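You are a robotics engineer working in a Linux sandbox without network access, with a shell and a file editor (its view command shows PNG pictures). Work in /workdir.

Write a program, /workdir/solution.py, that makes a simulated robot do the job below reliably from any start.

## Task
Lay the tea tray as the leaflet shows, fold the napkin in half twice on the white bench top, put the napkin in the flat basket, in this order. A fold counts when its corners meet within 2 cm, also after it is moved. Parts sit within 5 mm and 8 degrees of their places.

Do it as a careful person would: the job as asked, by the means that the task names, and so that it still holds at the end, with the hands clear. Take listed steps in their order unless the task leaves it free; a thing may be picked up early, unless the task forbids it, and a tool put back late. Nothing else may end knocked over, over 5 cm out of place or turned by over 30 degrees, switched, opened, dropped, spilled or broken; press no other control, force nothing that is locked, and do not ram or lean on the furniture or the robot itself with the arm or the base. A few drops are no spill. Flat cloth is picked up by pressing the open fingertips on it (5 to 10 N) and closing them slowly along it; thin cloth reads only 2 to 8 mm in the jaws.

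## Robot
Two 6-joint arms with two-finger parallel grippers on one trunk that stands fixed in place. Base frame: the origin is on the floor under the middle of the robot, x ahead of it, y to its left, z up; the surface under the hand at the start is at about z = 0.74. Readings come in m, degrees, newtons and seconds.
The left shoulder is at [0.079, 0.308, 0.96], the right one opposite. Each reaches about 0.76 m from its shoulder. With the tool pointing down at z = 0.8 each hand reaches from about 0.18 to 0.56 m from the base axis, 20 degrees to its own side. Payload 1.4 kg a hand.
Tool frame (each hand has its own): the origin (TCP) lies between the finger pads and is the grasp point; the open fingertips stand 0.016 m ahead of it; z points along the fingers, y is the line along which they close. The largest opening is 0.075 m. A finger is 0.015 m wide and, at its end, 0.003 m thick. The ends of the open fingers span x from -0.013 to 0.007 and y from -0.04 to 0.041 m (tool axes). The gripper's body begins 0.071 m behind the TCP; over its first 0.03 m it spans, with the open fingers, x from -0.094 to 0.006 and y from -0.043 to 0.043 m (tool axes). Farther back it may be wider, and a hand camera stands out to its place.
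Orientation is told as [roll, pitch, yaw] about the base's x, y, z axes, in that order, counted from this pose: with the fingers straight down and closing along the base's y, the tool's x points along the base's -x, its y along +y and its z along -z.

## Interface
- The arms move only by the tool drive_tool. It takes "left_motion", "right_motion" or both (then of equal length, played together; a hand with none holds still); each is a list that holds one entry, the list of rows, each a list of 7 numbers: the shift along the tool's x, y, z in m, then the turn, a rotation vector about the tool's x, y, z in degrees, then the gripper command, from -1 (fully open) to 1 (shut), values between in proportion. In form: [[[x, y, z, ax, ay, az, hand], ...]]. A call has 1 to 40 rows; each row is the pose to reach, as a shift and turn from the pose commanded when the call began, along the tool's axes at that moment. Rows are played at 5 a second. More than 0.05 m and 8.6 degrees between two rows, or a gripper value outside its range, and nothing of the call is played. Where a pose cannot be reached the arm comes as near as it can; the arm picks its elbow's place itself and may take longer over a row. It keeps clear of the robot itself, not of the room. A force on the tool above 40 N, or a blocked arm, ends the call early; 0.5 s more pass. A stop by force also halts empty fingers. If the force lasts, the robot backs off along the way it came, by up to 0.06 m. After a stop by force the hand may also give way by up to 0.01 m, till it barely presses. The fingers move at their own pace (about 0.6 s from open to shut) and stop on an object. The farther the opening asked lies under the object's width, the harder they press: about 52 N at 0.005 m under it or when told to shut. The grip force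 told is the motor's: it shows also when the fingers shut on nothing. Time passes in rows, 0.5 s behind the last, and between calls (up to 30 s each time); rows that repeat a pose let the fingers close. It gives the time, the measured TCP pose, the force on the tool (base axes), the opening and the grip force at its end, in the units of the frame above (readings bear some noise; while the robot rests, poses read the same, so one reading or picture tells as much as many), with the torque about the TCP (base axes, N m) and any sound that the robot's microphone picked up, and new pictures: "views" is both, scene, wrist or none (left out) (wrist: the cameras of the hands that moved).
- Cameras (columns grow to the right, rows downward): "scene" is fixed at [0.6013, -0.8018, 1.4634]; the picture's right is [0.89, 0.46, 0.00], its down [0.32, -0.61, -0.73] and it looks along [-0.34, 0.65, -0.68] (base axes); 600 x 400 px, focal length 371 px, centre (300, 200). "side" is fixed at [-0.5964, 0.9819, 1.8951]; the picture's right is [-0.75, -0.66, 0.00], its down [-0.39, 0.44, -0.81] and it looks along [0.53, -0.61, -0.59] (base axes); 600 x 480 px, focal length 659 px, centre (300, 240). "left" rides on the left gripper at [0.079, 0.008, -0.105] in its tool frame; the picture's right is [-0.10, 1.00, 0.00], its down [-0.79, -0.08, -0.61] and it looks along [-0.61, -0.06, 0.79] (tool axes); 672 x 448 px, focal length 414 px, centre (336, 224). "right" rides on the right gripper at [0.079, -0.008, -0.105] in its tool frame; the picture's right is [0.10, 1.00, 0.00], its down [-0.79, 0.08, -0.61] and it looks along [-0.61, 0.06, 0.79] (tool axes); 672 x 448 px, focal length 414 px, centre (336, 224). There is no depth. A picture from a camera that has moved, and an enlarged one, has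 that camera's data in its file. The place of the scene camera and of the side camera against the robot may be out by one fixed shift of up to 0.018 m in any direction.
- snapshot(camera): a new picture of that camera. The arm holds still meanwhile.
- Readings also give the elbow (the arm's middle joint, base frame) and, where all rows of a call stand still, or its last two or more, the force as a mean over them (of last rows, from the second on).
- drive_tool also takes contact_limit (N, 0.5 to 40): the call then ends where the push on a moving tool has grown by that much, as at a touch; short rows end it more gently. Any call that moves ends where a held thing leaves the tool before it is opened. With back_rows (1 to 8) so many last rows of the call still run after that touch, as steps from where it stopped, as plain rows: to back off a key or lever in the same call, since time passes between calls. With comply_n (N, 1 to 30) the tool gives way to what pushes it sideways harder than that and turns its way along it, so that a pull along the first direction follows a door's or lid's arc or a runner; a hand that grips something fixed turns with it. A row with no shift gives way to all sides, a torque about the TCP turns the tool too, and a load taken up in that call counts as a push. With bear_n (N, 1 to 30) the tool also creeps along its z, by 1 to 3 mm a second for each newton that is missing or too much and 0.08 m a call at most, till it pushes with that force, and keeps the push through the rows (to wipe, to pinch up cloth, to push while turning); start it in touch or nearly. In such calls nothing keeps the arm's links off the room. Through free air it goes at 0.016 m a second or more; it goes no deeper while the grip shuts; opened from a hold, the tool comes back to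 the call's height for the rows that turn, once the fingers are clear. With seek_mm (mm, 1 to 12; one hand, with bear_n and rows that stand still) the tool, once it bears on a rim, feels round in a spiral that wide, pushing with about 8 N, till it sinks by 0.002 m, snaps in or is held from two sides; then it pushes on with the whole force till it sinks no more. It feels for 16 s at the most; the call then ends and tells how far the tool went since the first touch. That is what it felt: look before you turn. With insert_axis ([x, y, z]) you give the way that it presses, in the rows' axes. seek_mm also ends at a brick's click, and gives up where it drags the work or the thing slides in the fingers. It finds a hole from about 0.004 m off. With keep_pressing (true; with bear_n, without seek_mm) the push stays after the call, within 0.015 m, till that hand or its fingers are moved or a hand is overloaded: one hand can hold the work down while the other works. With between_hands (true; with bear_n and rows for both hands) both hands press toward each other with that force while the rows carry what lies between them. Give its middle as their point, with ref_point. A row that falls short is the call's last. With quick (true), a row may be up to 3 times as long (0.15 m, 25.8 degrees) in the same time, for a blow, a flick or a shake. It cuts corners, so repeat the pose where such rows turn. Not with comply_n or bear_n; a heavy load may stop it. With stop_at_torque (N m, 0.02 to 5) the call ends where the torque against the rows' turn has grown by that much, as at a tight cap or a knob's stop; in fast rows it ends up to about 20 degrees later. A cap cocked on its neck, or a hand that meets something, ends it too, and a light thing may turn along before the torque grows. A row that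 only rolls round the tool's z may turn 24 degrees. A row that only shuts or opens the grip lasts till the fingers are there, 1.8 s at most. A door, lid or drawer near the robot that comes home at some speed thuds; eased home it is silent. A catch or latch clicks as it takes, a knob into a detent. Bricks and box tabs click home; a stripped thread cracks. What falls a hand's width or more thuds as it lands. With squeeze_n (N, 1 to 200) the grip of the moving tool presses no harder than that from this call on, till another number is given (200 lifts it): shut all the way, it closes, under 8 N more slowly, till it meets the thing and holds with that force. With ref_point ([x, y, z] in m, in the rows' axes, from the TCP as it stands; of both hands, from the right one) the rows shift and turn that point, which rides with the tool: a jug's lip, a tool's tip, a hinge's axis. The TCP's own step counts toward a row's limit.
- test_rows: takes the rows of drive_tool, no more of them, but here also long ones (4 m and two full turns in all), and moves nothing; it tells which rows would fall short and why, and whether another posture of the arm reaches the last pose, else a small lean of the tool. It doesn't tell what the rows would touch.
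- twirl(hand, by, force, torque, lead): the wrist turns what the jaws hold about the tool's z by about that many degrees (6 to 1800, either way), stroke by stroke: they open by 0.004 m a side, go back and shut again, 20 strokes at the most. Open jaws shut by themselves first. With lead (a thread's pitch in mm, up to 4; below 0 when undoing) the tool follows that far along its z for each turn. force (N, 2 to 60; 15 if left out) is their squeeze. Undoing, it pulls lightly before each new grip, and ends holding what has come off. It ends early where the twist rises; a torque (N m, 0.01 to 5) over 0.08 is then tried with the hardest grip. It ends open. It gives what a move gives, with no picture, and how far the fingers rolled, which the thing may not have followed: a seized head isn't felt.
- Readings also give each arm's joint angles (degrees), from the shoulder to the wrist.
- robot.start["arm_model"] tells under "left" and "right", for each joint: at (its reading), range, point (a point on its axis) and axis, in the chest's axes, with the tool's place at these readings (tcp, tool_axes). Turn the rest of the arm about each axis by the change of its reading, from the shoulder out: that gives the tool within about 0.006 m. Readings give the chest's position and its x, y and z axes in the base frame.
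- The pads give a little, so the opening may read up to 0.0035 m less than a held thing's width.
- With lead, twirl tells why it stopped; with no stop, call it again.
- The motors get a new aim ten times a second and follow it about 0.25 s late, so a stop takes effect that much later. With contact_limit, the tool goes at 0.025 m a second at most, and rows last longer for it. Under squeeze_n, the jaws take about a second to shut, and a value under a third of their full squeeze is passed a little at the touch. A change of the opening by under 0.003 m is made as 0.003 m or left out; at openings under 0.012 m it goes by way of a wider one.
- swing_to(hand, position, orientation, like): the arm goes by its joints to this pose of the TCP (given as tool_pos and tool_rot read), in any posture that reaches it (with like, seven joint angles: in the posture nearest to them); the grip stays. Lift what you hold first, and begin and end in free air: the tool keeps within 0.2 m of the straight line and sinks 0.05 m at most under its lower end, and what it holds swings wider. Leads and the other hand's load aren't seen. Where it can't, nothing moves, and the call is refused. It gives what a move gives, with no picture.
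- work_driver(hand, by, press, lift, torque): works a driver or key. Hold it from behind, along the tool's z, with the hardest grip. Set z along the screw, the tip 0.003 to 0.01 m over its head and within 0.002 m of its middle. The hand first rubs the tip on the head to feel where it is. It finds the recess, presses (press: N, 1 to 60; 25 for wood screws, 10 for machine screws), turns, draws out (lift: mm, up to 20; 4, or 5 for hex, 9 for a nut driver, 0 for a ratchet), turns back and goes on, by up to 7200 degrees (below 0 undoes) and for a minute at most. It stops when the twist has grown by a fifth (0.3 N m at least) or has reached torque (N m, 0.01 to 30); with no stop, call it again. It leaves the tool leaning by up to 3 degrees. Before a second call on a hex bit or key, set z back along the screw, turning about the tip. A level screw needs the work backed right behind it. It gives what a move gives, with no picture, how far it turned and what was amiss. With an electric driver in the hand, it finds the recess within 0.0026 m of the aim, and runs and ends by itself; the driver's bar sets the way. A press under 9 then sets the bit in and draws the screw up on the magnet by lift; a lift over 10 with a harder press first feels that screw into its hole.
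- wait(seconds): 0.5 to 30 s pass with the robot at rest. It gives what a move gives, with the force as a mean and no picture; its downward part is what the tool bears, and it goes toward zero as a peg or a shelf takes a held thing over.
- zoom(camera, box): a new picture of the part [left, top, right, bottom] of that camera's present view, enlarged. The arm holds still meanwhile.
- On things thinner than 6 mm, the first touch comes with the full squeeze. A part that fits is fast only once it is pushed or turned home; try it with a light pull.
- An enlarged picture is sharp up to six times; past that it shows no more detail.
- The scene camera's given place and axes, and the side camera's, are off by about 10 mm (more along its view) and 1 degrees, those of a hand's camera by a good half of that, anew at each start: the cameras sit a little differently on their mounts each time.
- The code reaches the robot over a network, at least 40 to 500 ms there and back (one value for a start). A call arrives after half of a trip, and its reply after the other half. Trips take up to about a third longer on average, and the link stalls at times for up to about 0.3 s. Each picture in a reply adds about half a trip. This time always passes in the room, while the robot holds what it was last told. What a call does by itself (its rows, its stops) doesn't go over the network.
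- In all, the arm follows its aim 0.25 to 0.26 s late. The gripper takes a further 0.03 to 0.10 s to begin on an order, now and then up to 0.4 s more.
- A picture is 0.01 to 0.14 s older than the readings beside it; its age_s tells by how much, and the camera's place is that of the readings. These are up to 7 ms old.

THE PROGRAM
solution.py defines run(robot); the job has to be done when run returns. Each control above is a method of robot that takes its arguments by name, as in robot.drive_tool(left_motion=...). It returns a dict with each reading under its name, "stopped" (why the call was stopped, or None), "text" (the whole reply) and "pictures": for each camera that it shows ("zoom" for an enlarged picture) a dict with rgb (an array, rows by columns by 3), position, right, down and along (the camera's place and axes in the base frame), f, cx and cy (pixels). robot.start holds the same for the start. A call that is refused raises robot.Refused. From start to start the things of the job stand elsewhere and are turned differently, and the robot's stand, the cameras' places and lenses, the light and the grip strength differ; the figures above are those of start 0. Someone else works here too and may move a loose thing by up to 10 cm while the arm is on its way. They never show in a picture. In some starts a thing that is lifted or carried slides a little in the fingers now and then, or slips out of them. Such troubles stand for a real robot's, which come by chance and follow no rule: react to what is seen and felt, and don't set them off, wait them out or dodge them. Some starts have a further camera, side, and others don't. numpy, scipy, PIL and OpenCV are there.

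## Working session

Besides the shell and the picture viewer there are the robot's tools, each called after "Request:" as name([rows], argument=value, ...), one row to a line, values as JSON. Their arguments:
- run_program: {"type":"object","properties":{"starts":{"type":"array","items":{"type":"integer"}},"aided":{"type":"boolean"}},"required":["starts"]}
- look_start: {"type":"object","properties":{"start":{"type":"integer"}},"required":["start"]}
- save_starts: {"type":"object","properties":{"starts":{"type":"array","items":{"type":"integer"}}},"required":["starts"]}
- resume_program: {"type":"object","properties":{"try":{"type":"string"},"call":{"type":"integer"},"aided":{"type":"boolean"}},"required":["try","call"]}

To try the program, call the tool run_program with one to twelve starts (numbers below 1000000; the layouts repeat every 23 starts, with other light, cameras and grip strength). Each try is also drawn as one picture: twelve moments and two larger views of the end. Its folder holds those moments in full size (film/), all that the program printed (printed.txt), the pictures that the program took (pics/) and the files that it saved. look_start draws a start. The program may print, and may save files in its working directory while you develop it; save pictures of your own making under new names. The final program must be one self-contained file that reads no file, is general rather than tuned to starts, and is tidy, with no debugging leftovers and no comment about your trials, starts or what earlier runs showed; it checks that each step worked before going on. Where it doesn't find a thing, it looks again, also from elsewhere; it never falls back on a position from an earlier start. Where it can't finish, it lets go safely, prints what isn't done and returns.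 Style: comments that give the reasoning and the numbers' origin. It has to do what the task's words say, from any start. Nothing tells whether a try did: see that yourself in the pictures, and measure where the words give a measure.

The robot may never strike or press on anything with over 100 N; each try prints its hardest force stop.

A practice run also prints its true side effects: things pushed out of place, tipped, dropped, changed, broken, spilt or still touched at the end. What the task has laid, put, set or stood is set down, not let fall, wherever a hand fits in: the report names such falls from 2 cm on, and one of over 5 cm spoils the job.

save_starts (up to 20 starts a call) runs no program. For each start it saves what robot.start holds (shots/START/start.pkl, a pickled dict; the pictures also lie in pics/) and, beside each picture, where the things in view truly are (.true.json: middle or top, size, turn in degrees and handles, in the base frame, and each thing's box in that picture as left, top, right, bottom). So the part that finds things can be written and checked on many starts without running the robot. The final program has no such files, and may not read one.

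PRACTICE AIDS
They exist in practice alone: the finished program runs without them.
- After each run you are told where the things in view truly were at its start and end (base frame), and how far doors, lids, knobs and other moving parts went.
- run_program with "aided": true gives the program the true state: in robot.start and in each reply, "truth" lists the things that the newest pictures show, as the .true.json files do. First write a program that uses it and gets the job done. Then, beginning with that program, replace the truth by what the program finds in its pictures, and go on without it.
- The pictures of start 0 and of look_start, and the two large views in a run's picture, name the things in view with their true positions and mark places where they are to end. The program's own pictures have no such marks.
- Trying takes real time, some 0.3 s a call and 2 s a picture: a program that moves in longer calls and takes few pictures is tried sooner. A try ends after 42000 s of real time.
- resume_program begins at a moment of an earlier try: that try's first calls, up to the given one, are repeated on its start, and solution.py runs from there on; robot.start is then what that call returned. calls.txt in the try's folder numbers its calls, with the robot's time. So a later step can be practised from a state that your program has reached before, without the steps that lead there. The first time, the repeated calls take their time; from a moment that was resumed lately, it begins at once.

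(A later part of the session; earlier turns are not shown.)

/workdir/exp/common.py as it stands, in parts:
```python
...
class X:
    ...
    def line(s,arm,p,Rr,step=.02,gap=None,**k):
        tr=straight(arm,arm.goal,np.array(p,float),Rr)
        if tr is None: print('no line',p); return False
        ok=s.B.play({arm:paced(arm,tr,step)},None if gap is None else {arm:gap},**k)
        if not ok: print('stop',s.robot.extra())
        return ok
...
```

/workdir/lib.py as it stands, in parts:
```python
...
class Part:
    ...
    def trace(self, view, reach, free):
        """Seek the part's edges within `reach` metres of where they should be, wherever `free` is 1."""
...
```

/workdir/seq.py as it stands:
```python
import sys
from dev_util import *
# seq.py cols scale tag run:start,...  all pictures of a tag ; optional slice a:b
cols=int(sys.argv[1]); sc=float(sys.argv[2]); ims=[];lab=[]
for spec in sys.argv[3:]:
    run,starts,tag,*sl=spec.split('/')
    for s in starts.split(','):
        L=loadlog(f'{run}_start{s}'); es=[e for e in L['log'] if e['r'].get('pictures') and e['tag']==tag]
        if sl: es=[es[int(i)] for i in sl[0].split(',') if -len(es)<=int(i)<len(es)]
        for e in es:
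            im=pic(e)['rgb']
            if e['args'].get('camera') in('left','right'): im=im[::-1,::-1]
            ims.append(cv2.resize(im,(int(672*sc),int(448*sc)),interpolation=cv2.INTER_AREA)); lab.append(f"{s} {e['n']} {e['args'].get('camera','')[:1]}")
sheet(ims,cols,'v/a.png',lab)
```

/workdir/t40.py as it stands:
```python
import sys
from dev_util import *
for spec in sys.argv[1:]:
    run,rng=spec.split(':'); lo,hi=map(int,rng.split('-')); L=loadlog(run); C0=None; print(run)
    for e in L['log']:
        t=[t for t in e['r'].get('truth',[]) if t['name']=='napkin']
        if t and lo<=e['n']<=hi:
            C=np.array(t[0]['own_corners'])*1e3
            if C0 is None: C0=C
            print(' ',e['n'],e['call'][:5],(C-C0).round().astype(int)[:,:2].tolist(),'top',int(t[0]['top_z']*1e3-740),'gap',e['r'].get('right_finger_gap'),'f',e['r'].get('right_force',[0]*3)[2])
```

Request:
run_program(starts=[100,102,103,111], aided=true)

```text
start 100: the program ran to its end; ended at 49 s after 27 calls; force stops 0; side effects: none; picture: runs/026_start100/film.png
truly, at the start (base frame, m): tea tray middle [0.321, 0.421, 0.748], turned -77.0 degrees; clay teapot middle [0.54, 0.249, 0.773], turned 10.0 degrees; tea tin middle [0.62, 0.45, 0.774], turned -54.0 degrees; small cup middle [0.296, 0.226, 0.768], turned -7.0 degrees; small cup middle [0.508, -0.215, 0.768], turned -23.0 degrees; small cup middle [0.513, -0.429, 0.768], turned -31.0 degrees; tea strainer middle [0.602, -0.327, 0.758], turned 117.0 degrees; teapot lid middle [0.499, -0.301, 0.753], turned -85.0 degrees; napkin middle [0.384, -0.001, 0.74], its own corners [[0.229, 0.158, 0.742], [0.226, -0.145, 0.741], [0.53, -0.153, 0.741], [0.532, 0.149, 0.741]], 100% lying open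; white bench top top [0.528, 0.0, 0.74], turned -90.0 degrees; napkin basket top [0.299, -0.322, 0.744], turned -93.0 degrees; flat basket middle [0.299, -0.322, 0.754], turned -93.0 degrees
truly, at the end (base frame, m): tea tray middle [0.321, 0.421, 0.748], turned -77.0 degrees; clay teapot middle [0.54, 0.249, 0.773], turned 10.0 degrees; tea tin middle [0.62, 0.45, 0.774], turned -54.0 degrees; small cup middle [0.296, 0.226, 0.768], turned -7.0 degrees; small cup middle [0.508, -0.215, 0.768], turned -23.0 degrees; small cup middle [0.513, -0.429, 0.768], turned -31.0 degrees; tea strainer middle [0.602, -0.327, 0.758], turned 117.0 degrees; teapot lid middle [0.499, -0.301, 0.753], turned -85.0 degrees; napkin middle [0.361, 0.0, 0.743], its own corners [[0.211, 0.074, 0.743], [0.399, -0.143, 0.743], [0.391, -0.162, 0.741], [0.218, 0.083, 0.741]], 52% lying open; white bench top top [0.528, 0.0, 0.74], turned -90.0 degrees; napkin basket top [0.299, -0.322, 0.744], turned -93.0 degrees; leaflet middle [0.759, 0.009, 0.873], turned -90.0 degrees; flat basket middle [0.299, -0.322, 0.754], turned -93.0 degrees
GAVE UP f2 no plan [[0, 8, 16], [0, 8, 16, 24, 32, 40]]

start 102: the program ran to its end; ended at 156 s after 85 calls; force stops 0; side effects: none; picture: runs/026_start102/film.png
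truly, at the start (base frame, m): tea tray middle [0.298, 0.346, 0.748], turned -91.0 degrees; clay teapot middle [0.528, 0.232, 0.773], turned -14.0 degrees; tea tin middle [0.709, 0.344, 0.774], turned 104.0 degrees; small cup middle [0.481, 0.455, 0.768], turned 46.0 degrees; small cup middle [0.549, -0.198, 0.768], turned 107.0 degrees; small cup middle [0.663, -0.268, 0.768], turned 169.0 degrees; tea strainer middle [0.456, -0.194, 0.758], turned 5.0 degrees; teapot lid middle [0.569, -0.456, 0.753], turned -9.0 degrees; napkin middle [0.384, -0.001, 0.74], its own corners [[0.229, 0.158, 0.742], [0.226, -0.145, 0.741], [0.53, -0.153, 0.741], [0.532, 0.149, 0.741]], 100% lying open; white bench top top [0.528, 0.0, 0.74], turned -90.0 degrees; napkin basket top [0.29, -0.309, 0.744], turned -86.0 degrees; flat basket middle [0.29, -0.309, 0.754], turned -86.0 degrees
truly, at the end (base frame, m): tea tray middle [0.298, 0.346, 0.748], turned -91.0 degrees; clay teapot middle [0.528, 0.232, 0.773], turned -14.0 degrees; tea tin middle [0.709, 0.344, 0.774], turned 104.0 degrees; small cup middle [0.481, 0.455, 0.768], turned 46.0 degrees; small cup middle [0.549, -0.198, 0.768], turned 107.0 degrees; small cup middle [0.663, -0.268, 0.768], turned 169.0 degrees; tea strainer middle [0.456, -0.194, 0.758], turned 5.0 degrees; teapot lid middle [0.569, -0.456, 0.753], turned -9.0 degrees; napkin middle [0.286, -0.3, 0.752], its own corners [[0.25, -0.366, 0.745], [0.232, -0.284, 0.745], [0.252, -0.404, 0.745], [0.261, -0.375, 0.745]], 28% lying open; white bench top top [0.528, 0.0, 0.74], turned -90.0 degrees; napkin basket top [0.29, -0.309, 0.744], turned -86.0 degrees; flat basket middle [0.29, -0.309, 0.754], turned -86.0 degrees

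start 103: the program ran to its end; ended at 73 s after 40 calls; force stops 0; side effects: tea napkin is still touched; picture: runs/026_start103/film.png
truly, at the start (base frame, m): tea tray middle [0.373, 0.486, 0.748], turned 86.0 degrees; clay teapot middle [0.55, 0.246, 0.773], turned -9.0 degrees; tea tin middle [0.592, 0.383, 0.774], turned -148.0 degrees; small cup middle [0.625, 0.484, 0.768], turned -12.0 degrees; small cup middle [0.697, -0.273, 0.768], turned 96.0 degrees; small cup middle [0.554, -0.358, 0.768], turned 58.0 degrees; tea strainer middle [0.546, -0.449, 0.758], turned 82.0 degrees; teapot lid middle [0.456, -0.282, 0.753], turned -28.0 degrees; napkin middle [0.384, -0.001, 0.74], its own corners [[0.229, 0.158, 0.742], [0.226, -0.145, 0.741], [0.53, -0.153, 0.741], [0.532, 0.149, 0.741]], 100% lying open; white bench top top [0.528, 0.0, 0.74], turned -90.0 degrees; napkin basket top [0.283, -0.289, 0.744], turned -91.0 degrees; flat basket middle [0.283, -0.289, 0.754], turned -91.0 degrees
truly, at the end (base frame, m): tea tray middle [0.373, 0.486, 0.748], turned 86.0 degrees; clay teapot middle [0.55, 0.246, 0.773], turned -9.0 degrees; tea tin middle [0.592, 0.383, 0.774], turned -148.0 degrees; small cup middle [0.625, 0.484, 0.768], turned -12.0 degrees; small cup middle [0.697, -0.273, 0.768], turned 96.0 degrees; small cup middle [0.554, -0.358, 0.768], turned 58.0 degrees; tea strainer middle [0.546, -0.449, 0.758], turned 82.0 degrees; teapot lid middle [0.456, -0.282, 0.753], turned -28.0 degrees; napkin middle [0.375, 0.0, 0.742], its own corners [[0.328, 0.165, 0.741], [0.522, -0.068, 0.741], [0.526, -0.069, 0.742], [0.332, 0.16, 0.741]], 53% lying open; white bench top top [0.528, 0.0, 0.74], turned -90.0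 degrees; napkin basket top [0.283, -0.289, 0.744], turned -91.0 degrees; flat basket middle [0.283, -0.289, 0.754], turned -91.0 degrees; leaflet middle [0.745, 0.088, 0.873], turned -92.0 degrees
CRASH

start 111: the program ran to its end; ended at 154 s after 81 calls; force stops 0; side effects: none; picture: runs/026_start111/film.png
truly, at the start (base frame, m): tea tray middle [0.363, 0.283, 0.748], turned -90.0 degrees; clay teapot middle [0.565, 0.188, 0.773], turned 3.0 degrees; tea tin middle [0.764, 0.268, 0.774], turned -118.0 degrees; small cup middle [0.487, 0.484, 0.768], turned 100.0 degrees; small cup middle [0.535, -0.304, 0.768], turned -117.0 degrees; small cup middle [0.53, -0.396, 0.768], turned -152.0 degrees; tea strainer middle [0.714, -0.318, 0.758], turned -98.0 degrees; teapot lid middle [0.741, -0.41, 0.753], turned -84.0 degrees; napkin middle [0.45, -0.064, 0.74], its own corners [[0.304, 0.103, 0.742], [0.284, -0.198, 0.741], [0.587, -0.225, 0.741], [0.607, 0.077, 0.741]], 100% lying open; white bench top top [0.578, -0.05, 0.74], turned -90.0 degrees; napkin basket top [0.342, -0.336, 0.744], turned -84.0 degrees; flat basket middle [0.342, -0.336, 0.754], turned -84.0 degrees
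truly, at the end (base frame, m): tea tray middle [0.363, 0.283, 0.748], turned -90.0 degrees; clay teapot middle [0.565, 0.188, 0.773], turned 3.0 degrees; tea tin middle [0.764, 0.268, 0.774], turned -118.0 degrees; small cup middle [0.487, 0.484, 0.768], turned 100.0 degrees; small cup middle [0.535, -0.304, 0.768], turned -117.0 degrees; small cup middle [0.53, -0.396, 0.768], turned -152.0 degrees; tea strainer middle [0.714, -0.318, 0.758], turned -98.0 degrees; teapot lid middle [0.741, -0.41, 0.753], turned -84.0 degrees; napkin middle [0.348, -0.344, 0.751], its own corners [[0.276, -0.432, 0.745], [0.308, -0.419, 0.745], [0.286, -0.41, 0.745], [0.273, -0.416, 0.745]], 26% lying open; white bench top top [0.578, -0.05, 0.74], turned -90.0 degrees; napkin basket top [0.342, -0.336, 0.744], turned -84.0 degrees; flat basket middle [0.342, -0.336, 0.754], turned -84.0 degrees
```

```bash
cd /workdir; cat > tr.sh <<'E'
#!/bin/bash
# tr.sh RUN [grep -v patterns]
for d in /workdir/runs/$1_start*; do echo == ${d##*start}; grep -v -e push -e held -e ' press' -e space -e 'NAP start' -e tilts ${2:+-e "$2"} $d/trace.txt | sed 's/NAP //; s/open [0-9.]* //; s/, /,/g; s/roll //g' | cut -c1-140; done
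E
chmod +x tr.sh; ./tr.sh 026; python3 seq.py 6 0.42 026/100,102,103,111/f2
```

```text
== 100
13 shut l 8 [1.2,0.8,0.2] -0.4 9.3 0.002 r 8 [-2.9,-0.1,-3.6] 0.2 10.6 0.002
15 up [0.002,0.002]
15 pinched top 31 x [249,-12] [251,-11] y [11,303] [9,302] max 395 z [2,1,1,1]
18 hang top 165 x [7,2] [5,-19] y [-3,277] [-1,297] max 297 z [17,28,13,23]
20 laid top 33 x [12,2] [-19,-12] y [-14,288] [17,302] max 302 z [3,3,1,1]
27 FOLD1 top 26 x [11,2] [-18,-9] y [-5,287] [25,299] max 299 z [3,3,1,1]
27 GAVE UP no plan [[0,8,16],[0,8,16,24,32,40]]
== 102
15 shut l 8 [1.,-1.1,1.7] -0.1 10.9 0.0018 r 8 [1.,-1.5,-2.2] -0.2 10.4 0.0018
17 up [0.0018,0.0018]
17 pinched top 29 x [255,-11] [258,-9] y [6,303] [3,301] max 401 z [2,1,1,1]
20 hang top 165 x [6,-4] [7,-2] y [2,302] [1,300] max 304 z [14,14,12,25]
22 laid top 26 x [-7,-1] [7,1] y [2,303] [-13,301] max 302 z [1,1,1,2]
29 FOLD1 top 19 x [-7,-1] [7,1] y [2,304] [-12,302] max 303 z [1,1,2,2]
41 first top 24 x [-9,-5] [14,1] y [7,301] [-15,295] max 301 z [1,1,1,2]
43 shut l 32 [13.9,-2.1,4.6] -0.3 10.8 0.0021 r 24 [-0.1,2.1,0.7] 0.4 9.7 0.0018
45 up [0.0021,0.0018]
45 pinched top 28 x [1,-15] [27,12] y [16,286] [-10,259] max 286 z [1,1,1,2]
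48 hang top 165 x [-18,-31] [23,-81] y [65,-35] [24,15] max 85 z [1,1,18,17]
50 laid top 33 x [10,-30] [40,-104] y [53,-54] [23,20] max 111 z [1,1,1,1]
57 FOLD2 top 29 x [17,-29] [50,-105] y [54,-53] [21,23] max 116 z [1,1,1,1]
72 shut r 0 [-1.3,6.9,-1.2] 3.2 11.3 0.0027
74 up [0.0027]
74 pinched top 47 x [23,-19] [88,-83] y [68,-35] [3,29] max 120 z [1,1,1,1]
76 hang top 209 x [-12,-18] [-9,-63] y [30,-31] [27,14] max 88 z [56,21,82,88]
78 laid top 59 x [11,-9] [26,-119] y [26,-81] [11,29] max 121 z [5,6,5,5]
83 BASKET top 40 x [11,-9] [20,-120] y [18,-82] [9,29] max 121 z [5,5,5,5]
== 103
15 shut l 8 [-0.3,0.3,0.2] -0.1 9.8 0.002 r 8 [-1.2,-0.6,-3.7] -0.0 10.0 0.002
17 up [0.002,0.002]
17 pinched top 32 x [255,-13] [257,-13] y [10,303] [8,303] max 401 z [2,1,1,1]
20 hang top 166 x [5,-4] [20,-4] y [3,301] [-11,301] max 305 z [11,18,22,18]
22 laid top 27 x [0,-5] [3,-4] y [-2,303] [-5,302] max 306 z [1,1,2,2]
29 FOLD1 top 19 x [0,-6] [3,-5] y [0,303] [-3,301] max 307 z [1,1,2,2]
39 Traceback (most recent call last):
  File "solution.py",line 2067,in run
    fold(room,robot,c,a2,(.148-ic-ih)/2,mid,0.,1,gap,force=force,first=first); C=nap(robot,'FOLD2'); room.park(B.left)
    ~~~~^^^^^^^^^^^^^^^^^^^^^^^^^^^^^^^^^^^^^^^^^^^^^^^^^^^^^^^^^^^^^^^^^^^^^
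  File "solution.py",line 2049,in fold
    ps=grab2(room,robot,st[0],gap,**k); nap(robot,'pinched'); B=room.body; B.look(B.left); B.look(B.right); st=floored(room,st)
  File "solution.py",line 2017,in grab2
    hold([now]*3)
    ~~~~^^^^^^^^^
  File "solution.py",line 2008,in hold
  File "solution.py",line 243,in play
    reply = self.take(self.robot.drive_tool(**motions,**options))
                      ~~~~~~~~~~~~~~~~~~~~~^^^^^^^^^^^^^^^^^^^^^^
  File "solution.py",line 1899,in call
    r=f(**k)
           ~~~~~~~~~~~~^^
Refused: row 1 steps farther than a row can; nothing moved

== 111
15 shut l 0 [0.9,-1.9,-0.] -0.1 11.0 0.0019 r 8 [-0.5,-1.,-3.] -0.0 9.5 0.0019
17 up [0.0019,0.0019]
17 pinched top 34 x [255,-26] [257,-25] y [25,302] [23,301] max 400 z [2,1,1,1]
20 hang top 165 x [2,-6] [4,-3] y [-21,293] [-23,291] max 298 z [6,20,20,13]
22 laid top 35 x [9,-5] [12,-5] y [-9,302] [-12,302] max 307 z [2,1,1,1]
29 FOLD1 top 19 x [9,-5] [12,-5] y [-8,302] [-11,301] max 306 z [2,1,1,1]
41 shut l 24 [1.,0.1,3.5] 0.2 8.7 0.0019 r 32 [-8.8,0.3,-0.6] 0.3 7.2 0.0029
43 up [0.0019,0.0029]
43 pinched top 35 x [12,0] [7,-4] y [-22,256] [-17,260] max 261 z [2,1,1,1]
46 hang top 170 x [9,6] [-1,3] y [-12,-10] [-2,-7] max 17 z [18,21,15,16]
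48 laid top 41 x [3,11] [-16,7] y [-22,-16] [-3,-12] max 27 z [2,1,1,1]
55 FOLD2 top 24 x [1,11] [-15,7] y [-20,-16] [-4,-12] max 25 z [1,1,1,1]
68 shut r 0 [-1.8,2.9,-2.8] 3.2 10.6 0.0034
70 up [0.0031]
70 pinched top 48 x [-1,12] [-14,7] y [-16,-16] [-3,-11] max 23 z [1,1,1,1]
72 hang top 206 x [12,15] [-2,16] y [-17,-12] [-3,-13] max 31 z [57,59,54,54]
74 laid top 55 x [-2,16] [-21,9] y [-33,-12] [-14,-5] max 35 z [5,5,5,5]
79 BASKET top 39 x [-3,16] [-22,9] y [-32,-13] [-13,-6] max 35 z [5,5,5,5]
```

View /workdir/v/a.png

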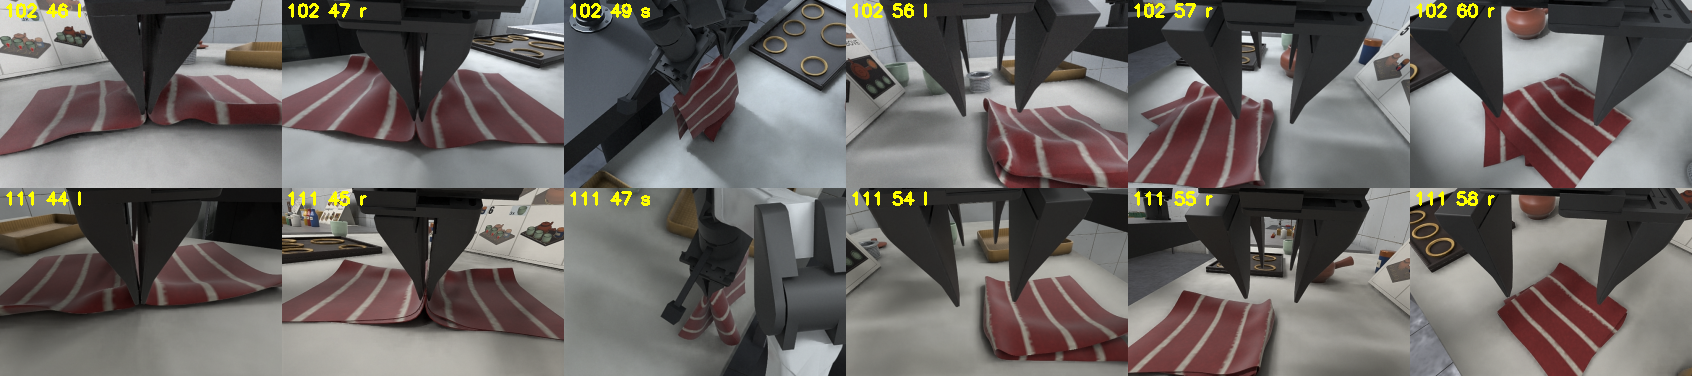

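```bash
cd /workdir
grep -h -e ' press' -e push runs/026_start{102,111}/trace.txt | cut -c1-120; grep -h shut runs/026_start1{02,11}/trace.txt | wc -l; python3 t40.py 026_start111:37-43 026_start102:38-45; python3 seq.py 5 0.5 026/100,111/f1 026/111/b
```

```text
6
026_start111
  37 drive [[0, 0], [0, 0], [0, 0], [0, 0]] top 19 gap 0.0641 f 7.2
  38 drive [[0, 0], [0, 0], [0, 0], [0, 0]] top 19 gap 0.0641 f 7.6
  39 drive [[0, 0], [0, 0], [0, 0], [0, 0]] top 19 gap 0.0641 f 9.1
  40 drive [[13, -26], [-5, 17], [-9, 17], [12, -19]] top 30 gap 0.0029 f 6.9
  41 drive [[13, -26], [-5, 17], [-9, 17], [12, -19]] top 30 gap 0.0029 f 7.2
  42 drive [[13, -26], [-5, 17], [-9, 17], [12, -19]] top 30 gap 0.0029 f 1.2
  43 drive [[10, -25], [-8, 14], [-12, 14], [9, -19]] top 35 gap 0.0029 f -3.2
026_start102
  38 drive [[0, 0], [0, 0], [0, 0], [0, 0]] top 21 gap 0.0552 f 7.0
  39 drive [[0, 0], [0, 0], [0, 0], [0, 0]] top 22 gap 0.0552 f 10.4
  40 drive [[0, 0], [0, 0], [0, 0], [0, 0]] top 21 gap 0.0552 f 9.6
  41 drive [[-15, 12], [-19, 18], [-15, 15], [-17, 9]] top 24 gap 0.0552 f 10.0
  42 drive [[-14, 4], [-10, 20], [13, 19], [-14, -14]] top 27 gap 0.0021 f 9.7
  43 drive [[-14, 4], [-10, 20], [13, 19], [-14, -14]] top 27 gap 0.0018 f 9.7
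  44 drive [[-14, 4], [-10, 20], [13, 19], [-14, -13]] top 27 gap 0.0018 f 6.7
  45 drive [[-17, 2], [-18, 25], [3, 22], [-18, -15]] top 28 gap 0.0018 f -2.5
```

View /workdir/v/a.png

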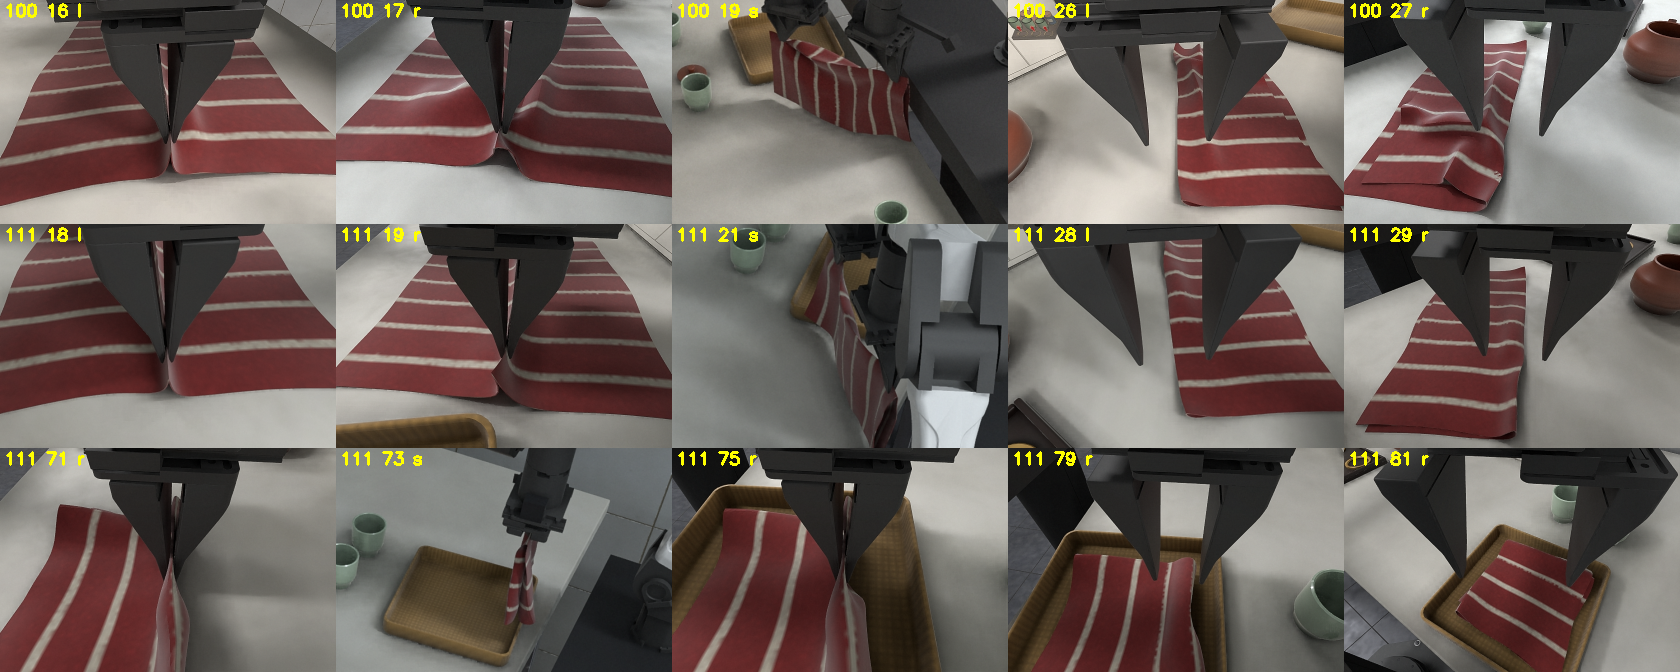

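```bash
cd /workdir && ls && wc -l src/*.py exp/*.py && cat exp/pinch.py exp/p.py
```

```text
build.sh
cal1.py
cal2.py
cal3.py
cal4.py
caldata.pkl
caldata2.pkl
dev_util.py
exp
fake.py
fing.pkl
fing.py
fr.py
lay.py
leaf.pkl
lib.py
mk.sh
pics
runs
seq.py
sh.py
shapes.pkl
shapeviews.pkl
shots
show.py
shp.py
shpfit.py
shut.py
solution.py
src
start0
stops.py
sv.py
t1.py
t10.py
t11.py
t12.py
t13.py
t14.py
t15.py
t16.py
t17.py
t18.py
t19.py
t2.py
t20.py
t21.py
t22.py
t23.py
t24.py
t25.py
t26.py
t27.py
t28.py
t29.py
t3.py
t30.py
t31.py
t32.py
t33.py
t34.py
t35.py
t36.py
t4.py
t40.py
t41.py
t42.py
t5.py
t6.py
t7.py
t8.py
t9.py
tr.sh
v
    72 src/10_geometry.py
   147 src/20_arm.py
    94 src/25_body.py
   120 src/30_view.py
   243 src/35_calibrate.py
    98 src/40_shapes.py
   225 src/45_parts.py
    40 src/47_leaflet.py
   209 src/50_room.py
   113 src/60_survey.py
   385 src/70_tray.py
   144 src/80_napkin.py
    24 exp/a.py
    24 exp/b.py
    55 exp/base.py
    47 exp/c.py
     1 exp/cals.py
    40 exp/common.py
    19 exp/d.py
    26 exp/devlog.py
    30 exp/e.py
    22 exp/f.py
    11 exp/g.py
    87 exp/h.py
   106 exp/i.py
    39 exp/j.py
    87 exp/k.py
    25 exp/kin.py
    11 exp/l.py
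    98 exp/m.py
    58 exp/n.py
    21 exp/nap.py
    78 exp/o.py
    25 exp/p.py
   117 exp/pinch.py
  2941 total
def mv(room,robot,stages,*a,**k):
    ok=move_pinches(room,stages,*a,**k)
    if not ok: trace('stopped',[t[:60] for t in robot.extra()])
    return ok
def rep(s,ps): trace(s,*[x for p in ps for x in (p.arm.side[0],int(np.degrees(p.tilt)),((p.arm.tips()-p.tips)@np.c_[np.cross(p.inward,UP),p.inward,UP]*1e3).round(1),'roll %.1f'%np.degrees(np.arcsin(p.arm.pose()[1][:,1]@UP*np.sign(p.arm.pose()[1][:,1]@p.inward))),p.arm.force[2],p.arm.gap)])
def grab(room,robot,hems,w,arms,gap,tail,force,least,style=4):
    B=room.body
    ps=leaned(room,[pinch_at(a,at_height(h+w*(tail+gap/2),BENCH+.001),w,0.) for a,h in zip(arms,hems)],gap=gap); up=leaned(room,[p.shifted(.05*UP) for p in ps],gap=gap)
    for a in B.arms: room.follow(a,lifted(a,a.goal,.86))
    if len(arms)==1: room.park(B.other(arms[0]))
    for p in up:
        if not room.go(p.arm,p.posture(),gap): raise Trouble('no way to hover')
    def at(dz): return [p.shifted(dz*UP) for p in ps]
    mv(room,robot,[up,at(.012)],.012); B.settle(arms,.001,3); mv(room,robot,[at(.012),at(-.007)],.004)
    goals={a:a.goal for a in arms}; push={a:2. for a in arms}
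    def hold(gaps,share=1.,**k):
        sag={a:a.sag for a in arms}; n=len(gaps)
        ok=B.play({a:[goals[a]]*n for a in arms},{a:gaps for a in arms},{a:push[a]*share for a in arms},**k)
        for a in arms: a.sag=sag[a]
        return ok
    def bear(now):
        hold([now]*4,np.array([.4,.8,1,1]),squeeze_n=200)
        for _ in range(2):
            if all(abs(a.force[2]-force-2)<2 for a in arms): break
            for a in arms: push[a]=np.clip(push[a]+force+2-a.force[2],0,20)
            hold([now]*3)
        rep('press',ps); trace('push',[round(float(v),1) for v in push.values()])
    now=gap
    for _ in range(5):
        bear(now)
        if style=='slow': ok=hold([0],squeeze_n=7) and hold([0,0],squeeze_n=200)
        elif style=='sq': ok=hold([0],squeeze_n=30) and hold([0,0],squeeze_n=200)
        else: ok=hold(np.r_[np.arange(now-style/1e3,0.001,-style/1e3),0,0])
        if ok: break
        now=max(a.gap for a in arms); rep('halt',ps)
    rep('shut',ps); hold([0]*3,np.array([.6,.3,0])); floor={a:a.tips()[2]-.001 for a in arms}
    mv(room,robot,[at(-.007),at(.012)],.004); trace('up',[a.gap for a in arms])
    for a in arms: B.look(a)
    ps=[p._replace(tips=at_height(p.tips,floor[p.arm])) for p in ps]; room.floor=floor
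    if min(a.gap for a in arms)<least:
        unpinch(room,robot,at(.012),gap,0,.003); return None
    return at(.012)
def unpinch(room,robot,ps,gap,shift,level):
    B=room.body; arms=[p.arm for p in ps]; low=[p._replace(tips=at_height(p.tips,room.floor[p.arm]+level)) for p in ps]
    mv(room,robot,[ps,low],.004); gs=np.linspace(.012,gap,int(gap/.006))
    wide=[p.shifted(-shift*gap/2*p.inward) for p in low]
    mv(room,robot,[low,wide],count=len(gs),gaps={a:gs for a in arms})
    mv(room,robot,[wide,[p.shifted(.02*UP) for p in wide],leaned(room,[p.shifted(.07*UP) for p in wide],gap=gap)],.008)
    for a in arms: B.look(a)
def stages(room,ps,offs,origin,u,marks,rolls=(0,)):
    """offs: each hand's offset across u; marks (u,z)"""
    st=[tuple(ps)]; v=np.cross(UP,u)
    for a,z in marks:
        st.append(leaned(room,[p._replace(tips=at_height(origin+a*u+o*v,BENCH+z),yaw=p.yaw+wrapped(heading(u)-heading(p.inward))) for p,o in zip(st[-1],offs)],rad(rolls if z>.02 else [0])))
    return st

def grab2(room,robot,ps,gap=.055,force=8,first=None):
    B=room.body; arms=[p.arm for p in ps]; up=[p.shifted(.05*UP) for p in ps]
    for a in B.arms: room.follow(a,lifted(a,a.goal,.86))
    if len(arms)==1: room.park(B.other(arms[0]))
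    order=sorted(up,key=lambda p:-room.gauge(p.arm)(p.posture(),gap))
    if len(arms)>1 and room.gauge(order[0].arm)(order[0].posture(),gap)<.012: room.park(order[1].arm)
    for p in order:
        if not room.go(p.arm,p.posture(),gap): raise Trouble('no way to hover')
    def at(dz): return [p.shifted(dz*UP) for p in ps]
    mv(room,robot,[up,at(.012)],.012); B.settle(arms,.001,3); mv(room,robot,[at(.012),at(-.007)],.004)
    goals={a:a.goal for a in arms}; push={a:2. for a in arms}
    def hold(gaps,share=1.,**k):
        sag={a:a.sag for a in arms}; n=len(gaps)
        ok=B.play({a:[goals[a]]*n for a in arms},{a:gaps for a in arms},{a:push[a]*share for a in arms},**k)
        for a in arms: a.sag=sag[a]
        return ok
    now=gap
    for _ in range(5):
        hold([now]*4,np.array([.4,.8,1,1]),squeeze_n=200)
        for _ in range(2):
            if all(abs(a.force[2]-force-2)<2 for a in arms): break
            for a in arms: push[a]=np.clip(push[a]+force+2-a.force[2],0,20)
            hold([now]*3)
        if first:
            sag={a:a.sag for a in arms}; B.play({a:[goals[a]] for a in arms},{a:[0 if a is first else now] for a in arms},push,squeeze_n=30); nap(robot,'first')
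            for a in arms: a.sag=sag[a]
            first=None
        if hold([0],squeeze_n=30) and hold([0,0],squeeze_n=200): break
        now=max(a.gap for a in arms); rep('halt',ps)
    rep('shut',ps); hold([0]*3,np.array([.6,.3,0])); room.floor={a:a.tips()[2]-.001 for a in arms}
    mv(room,robot,[at(-.007),at(.012)],.004); trace('up',[a.gap for a in arms])
    return at(.012)

def plan(room,marks,half,gap,least=0):
    """marks: (middle with height, angle); constant tilts, rolls in the air"""
    arms=room.body.arms; G={a:room.gauge(a,alone=True) for a in arms}; ways={a:{} for a in arms}
    for a,tilt in product(arms,(0,8,16,24,32,40)):
        way=[]; last=0
        for k,(mid,ang) in enumerate(marks):
            for roll in sorted((0,12,-12,24,-24,34,-34),key=lambda r:abs(r)+abs(r-last)*.5) if mid[2]>BENCH+.03 else (0,):
                p=Pinch(a,mid+a.sign*half*flat(ang+np.pi/2),ang-a.sign*np.pi/2,a.sign,rad(tilt),rad(roll)); q=p.posture()
                if q is not None and q[2]>rad(38) and abs(q[5])<rad(113) and G[a](q,gap if k==0 else 0.)>.003: way.append((p,arm_balls(a,q,gap if k==0 else .03))); last=roll; break
            else: break
        else: ways[a][tilt]=way
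    for t in sorted(product(*ways.values()),key=lambda t:np.hypot(*t)):
        l,r=(ways[a][k] for a,k in zip(arms,t))
        if min(between(x[1],y[1]) for x,y in zip(l,r))>.015: trace('tilts',t); return [(x[0],y[0]) for x,y in zip(l,r)]
    raise Trouble('no plan %s'%[list(w) for w in ways.values()])
def floored(room,st): return [[p.shifted((room.floor[p.arm]-BENCH)*UP) for p in ps] for ps in st]
def fold(room,robot,centre,ang0,half,middle,ang,d,gap=.055,L=.133,**k):
    """d: the hands move along d*flat(ang) as they lay"""
    u=d*flat(ang); end=middle+(L-.076)*u; lay=[(at_height(end-a*u,BENCH+z),ang) for a,z in [(L+.034,L+.014),(L+.019,L+.004),(L-.006,L-.006),(L-.041,L-.034),(.025,.045),(.01,.018),(0,.01)]]
    top=at_height(centre,BENCH+L+.014)
    st=plan(room,[(at_height(centre,BENCH+.001),ang0),(at_height(centre,BENCH+.07),ang0)]+[(top+t*(lay[0][0]-top),ang0+t*(ang-ang0)) for t in(0,.5)]+lay,half,gap)
    ps=grab2(room,robot,st[0],gap,**k); nap(robot,'pinched'); B=room.body; B.look(B.left); B.look(B.right); st=floored(room,st)
    mv(room,robot,[ps]+st[1:5],.014); nap.ang=ang; nap(robot,'hang'); shot(robot,lay[0][0]-.07*UP,60)
    mv(room,robot,st[4:],.012); nap(robot,'laid')
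    low=[p._replace(tips=at_height(p.tips,room.floor[p.arm]+.007)) for p in st[-1]]; wide=[p.shifted(.02*u) for p in low]; gs=np.linspace(.012,.04,6)
    mv(room,robot,[st[-1],low],.004); mv(room,robot,[low,wide],count=6,gaps={a:gs for a in B.arms}); mv(room,robot,[wide,[p.shifted(.02*UP) for p in wide]],.008)
    for a in B.arms: room.follow(a,lifted(a,a.goal,.83))
    B.look(B.left); B.look(B.right)

def run(robot):
    robot,room,n=setup(robot); B=room.body; X,Y=flat(0),flat(np.pi/2)
    al,d,x,(ic,ih,gap,force,first),(bgap,tail)={'100':(40,1,.36,(24,24,55,8,0),(55,-8)),'102':(-40,-1,.37,(14,24,55,8,1),(65,-8)),'103':(40,-1,.37,(24,24,55,14,0),(55,-8)),'111':(40,1,.37,(14,24,64,8,0),(65,-8))}[n]
    ic,ih,gap,bgap,tail=np.array([ic,ih,gap,bgap,tail])/1e3; al=rad(al)
    nap.ang=0.
    try:
        robot.tag='f1'; C=nap(robot,'start'); c=C.mean(0); mid=at_height([x,c[1]],BENCH)
        fold(room,robot,c,heading((C[[3,2]]-C[[0,1]]).mean(0)),.152-.036,mid,al,d); C=nap(robot,'FOLD1')
        robot.tag='f2'; v=unit(at_height((C[[0,3]]-C[[1,2]]).mean(0),0)); u=d*np.cross(v,UP); c=C.mean(0)+(ih+.148-ic)/2*u
        a2=heading(v)-np.pi/2-np.sign(al)*np.pi/2; first=first and (B.left if u@flat(a2+np.pi/2)>0 else B.right)
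        fold(room,robot,c,a2,(.148-ic-ih)/2,mid,0.,1,gap,force=force,first=first); C=nap(robot,'FOLD2'); room.park(B.left)
        room.peer(B.right,mid,40,0,.28)
        robot.tag='b'; w=-X; gap=bgap; hem=np.array([C[:,0].mean()+.148,mid[1],0])
        ps=leaned(room,[pinch_at(B.right,at_height(hem+w*(tail+gap/2),BENCH+.001),w,rad(2))],gap=gap); ps=grab2(room,robot,ps,gap); nap(robot,'pinched'); B.look(B.right)
        b=room.basket; w=max((s*b.axes[:,i] for s in(1,-1) for i in(0,1)),key=lambda v:v@w); L=.152-(gap+tail)*.7; end=at_height(b.place,BENCH)+(.072-L)*w
        p=ps[0]; q=p._replace(yaw=p.yaw+wrapped(heading(w)-heading(p.inward)),roll=0.)
        st=[[q._replace(tips=at_height(end+a*w,room.floor[q.arm]+z+.006))] for a,z in [(L+.005,L+.05),(L+.005,L+.012),(L-.02,L-.004),(L-.05,L-.035),(.012,.025),(0,.012)]]
        mv(room,robot,[[p],[p.shifted(.05*UP-.03*X)],[p.shifted((L+.045)*UP-.09*X)],st[0]],.014); nap(robot,'hang'); shot(robot,st[0][0].tips-.07*UP,60)
        mv(room,robot,st,.012); nap(robot,'laid'); B.look(B.right); unpinch(room,robot,st[-1],.03,1,.014); nap(robot,'BASKET')
        room.peer(B.right,room.basket.place,30,0,.3)
    except Trouble as e: print('GAVE UP',robot.tag,e); trace('GAVE UP',e)
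    except Exception:
        import traceback; trace(traceback.format_exc()); print('CRASH')
    finally: save_room(robot,room)
```

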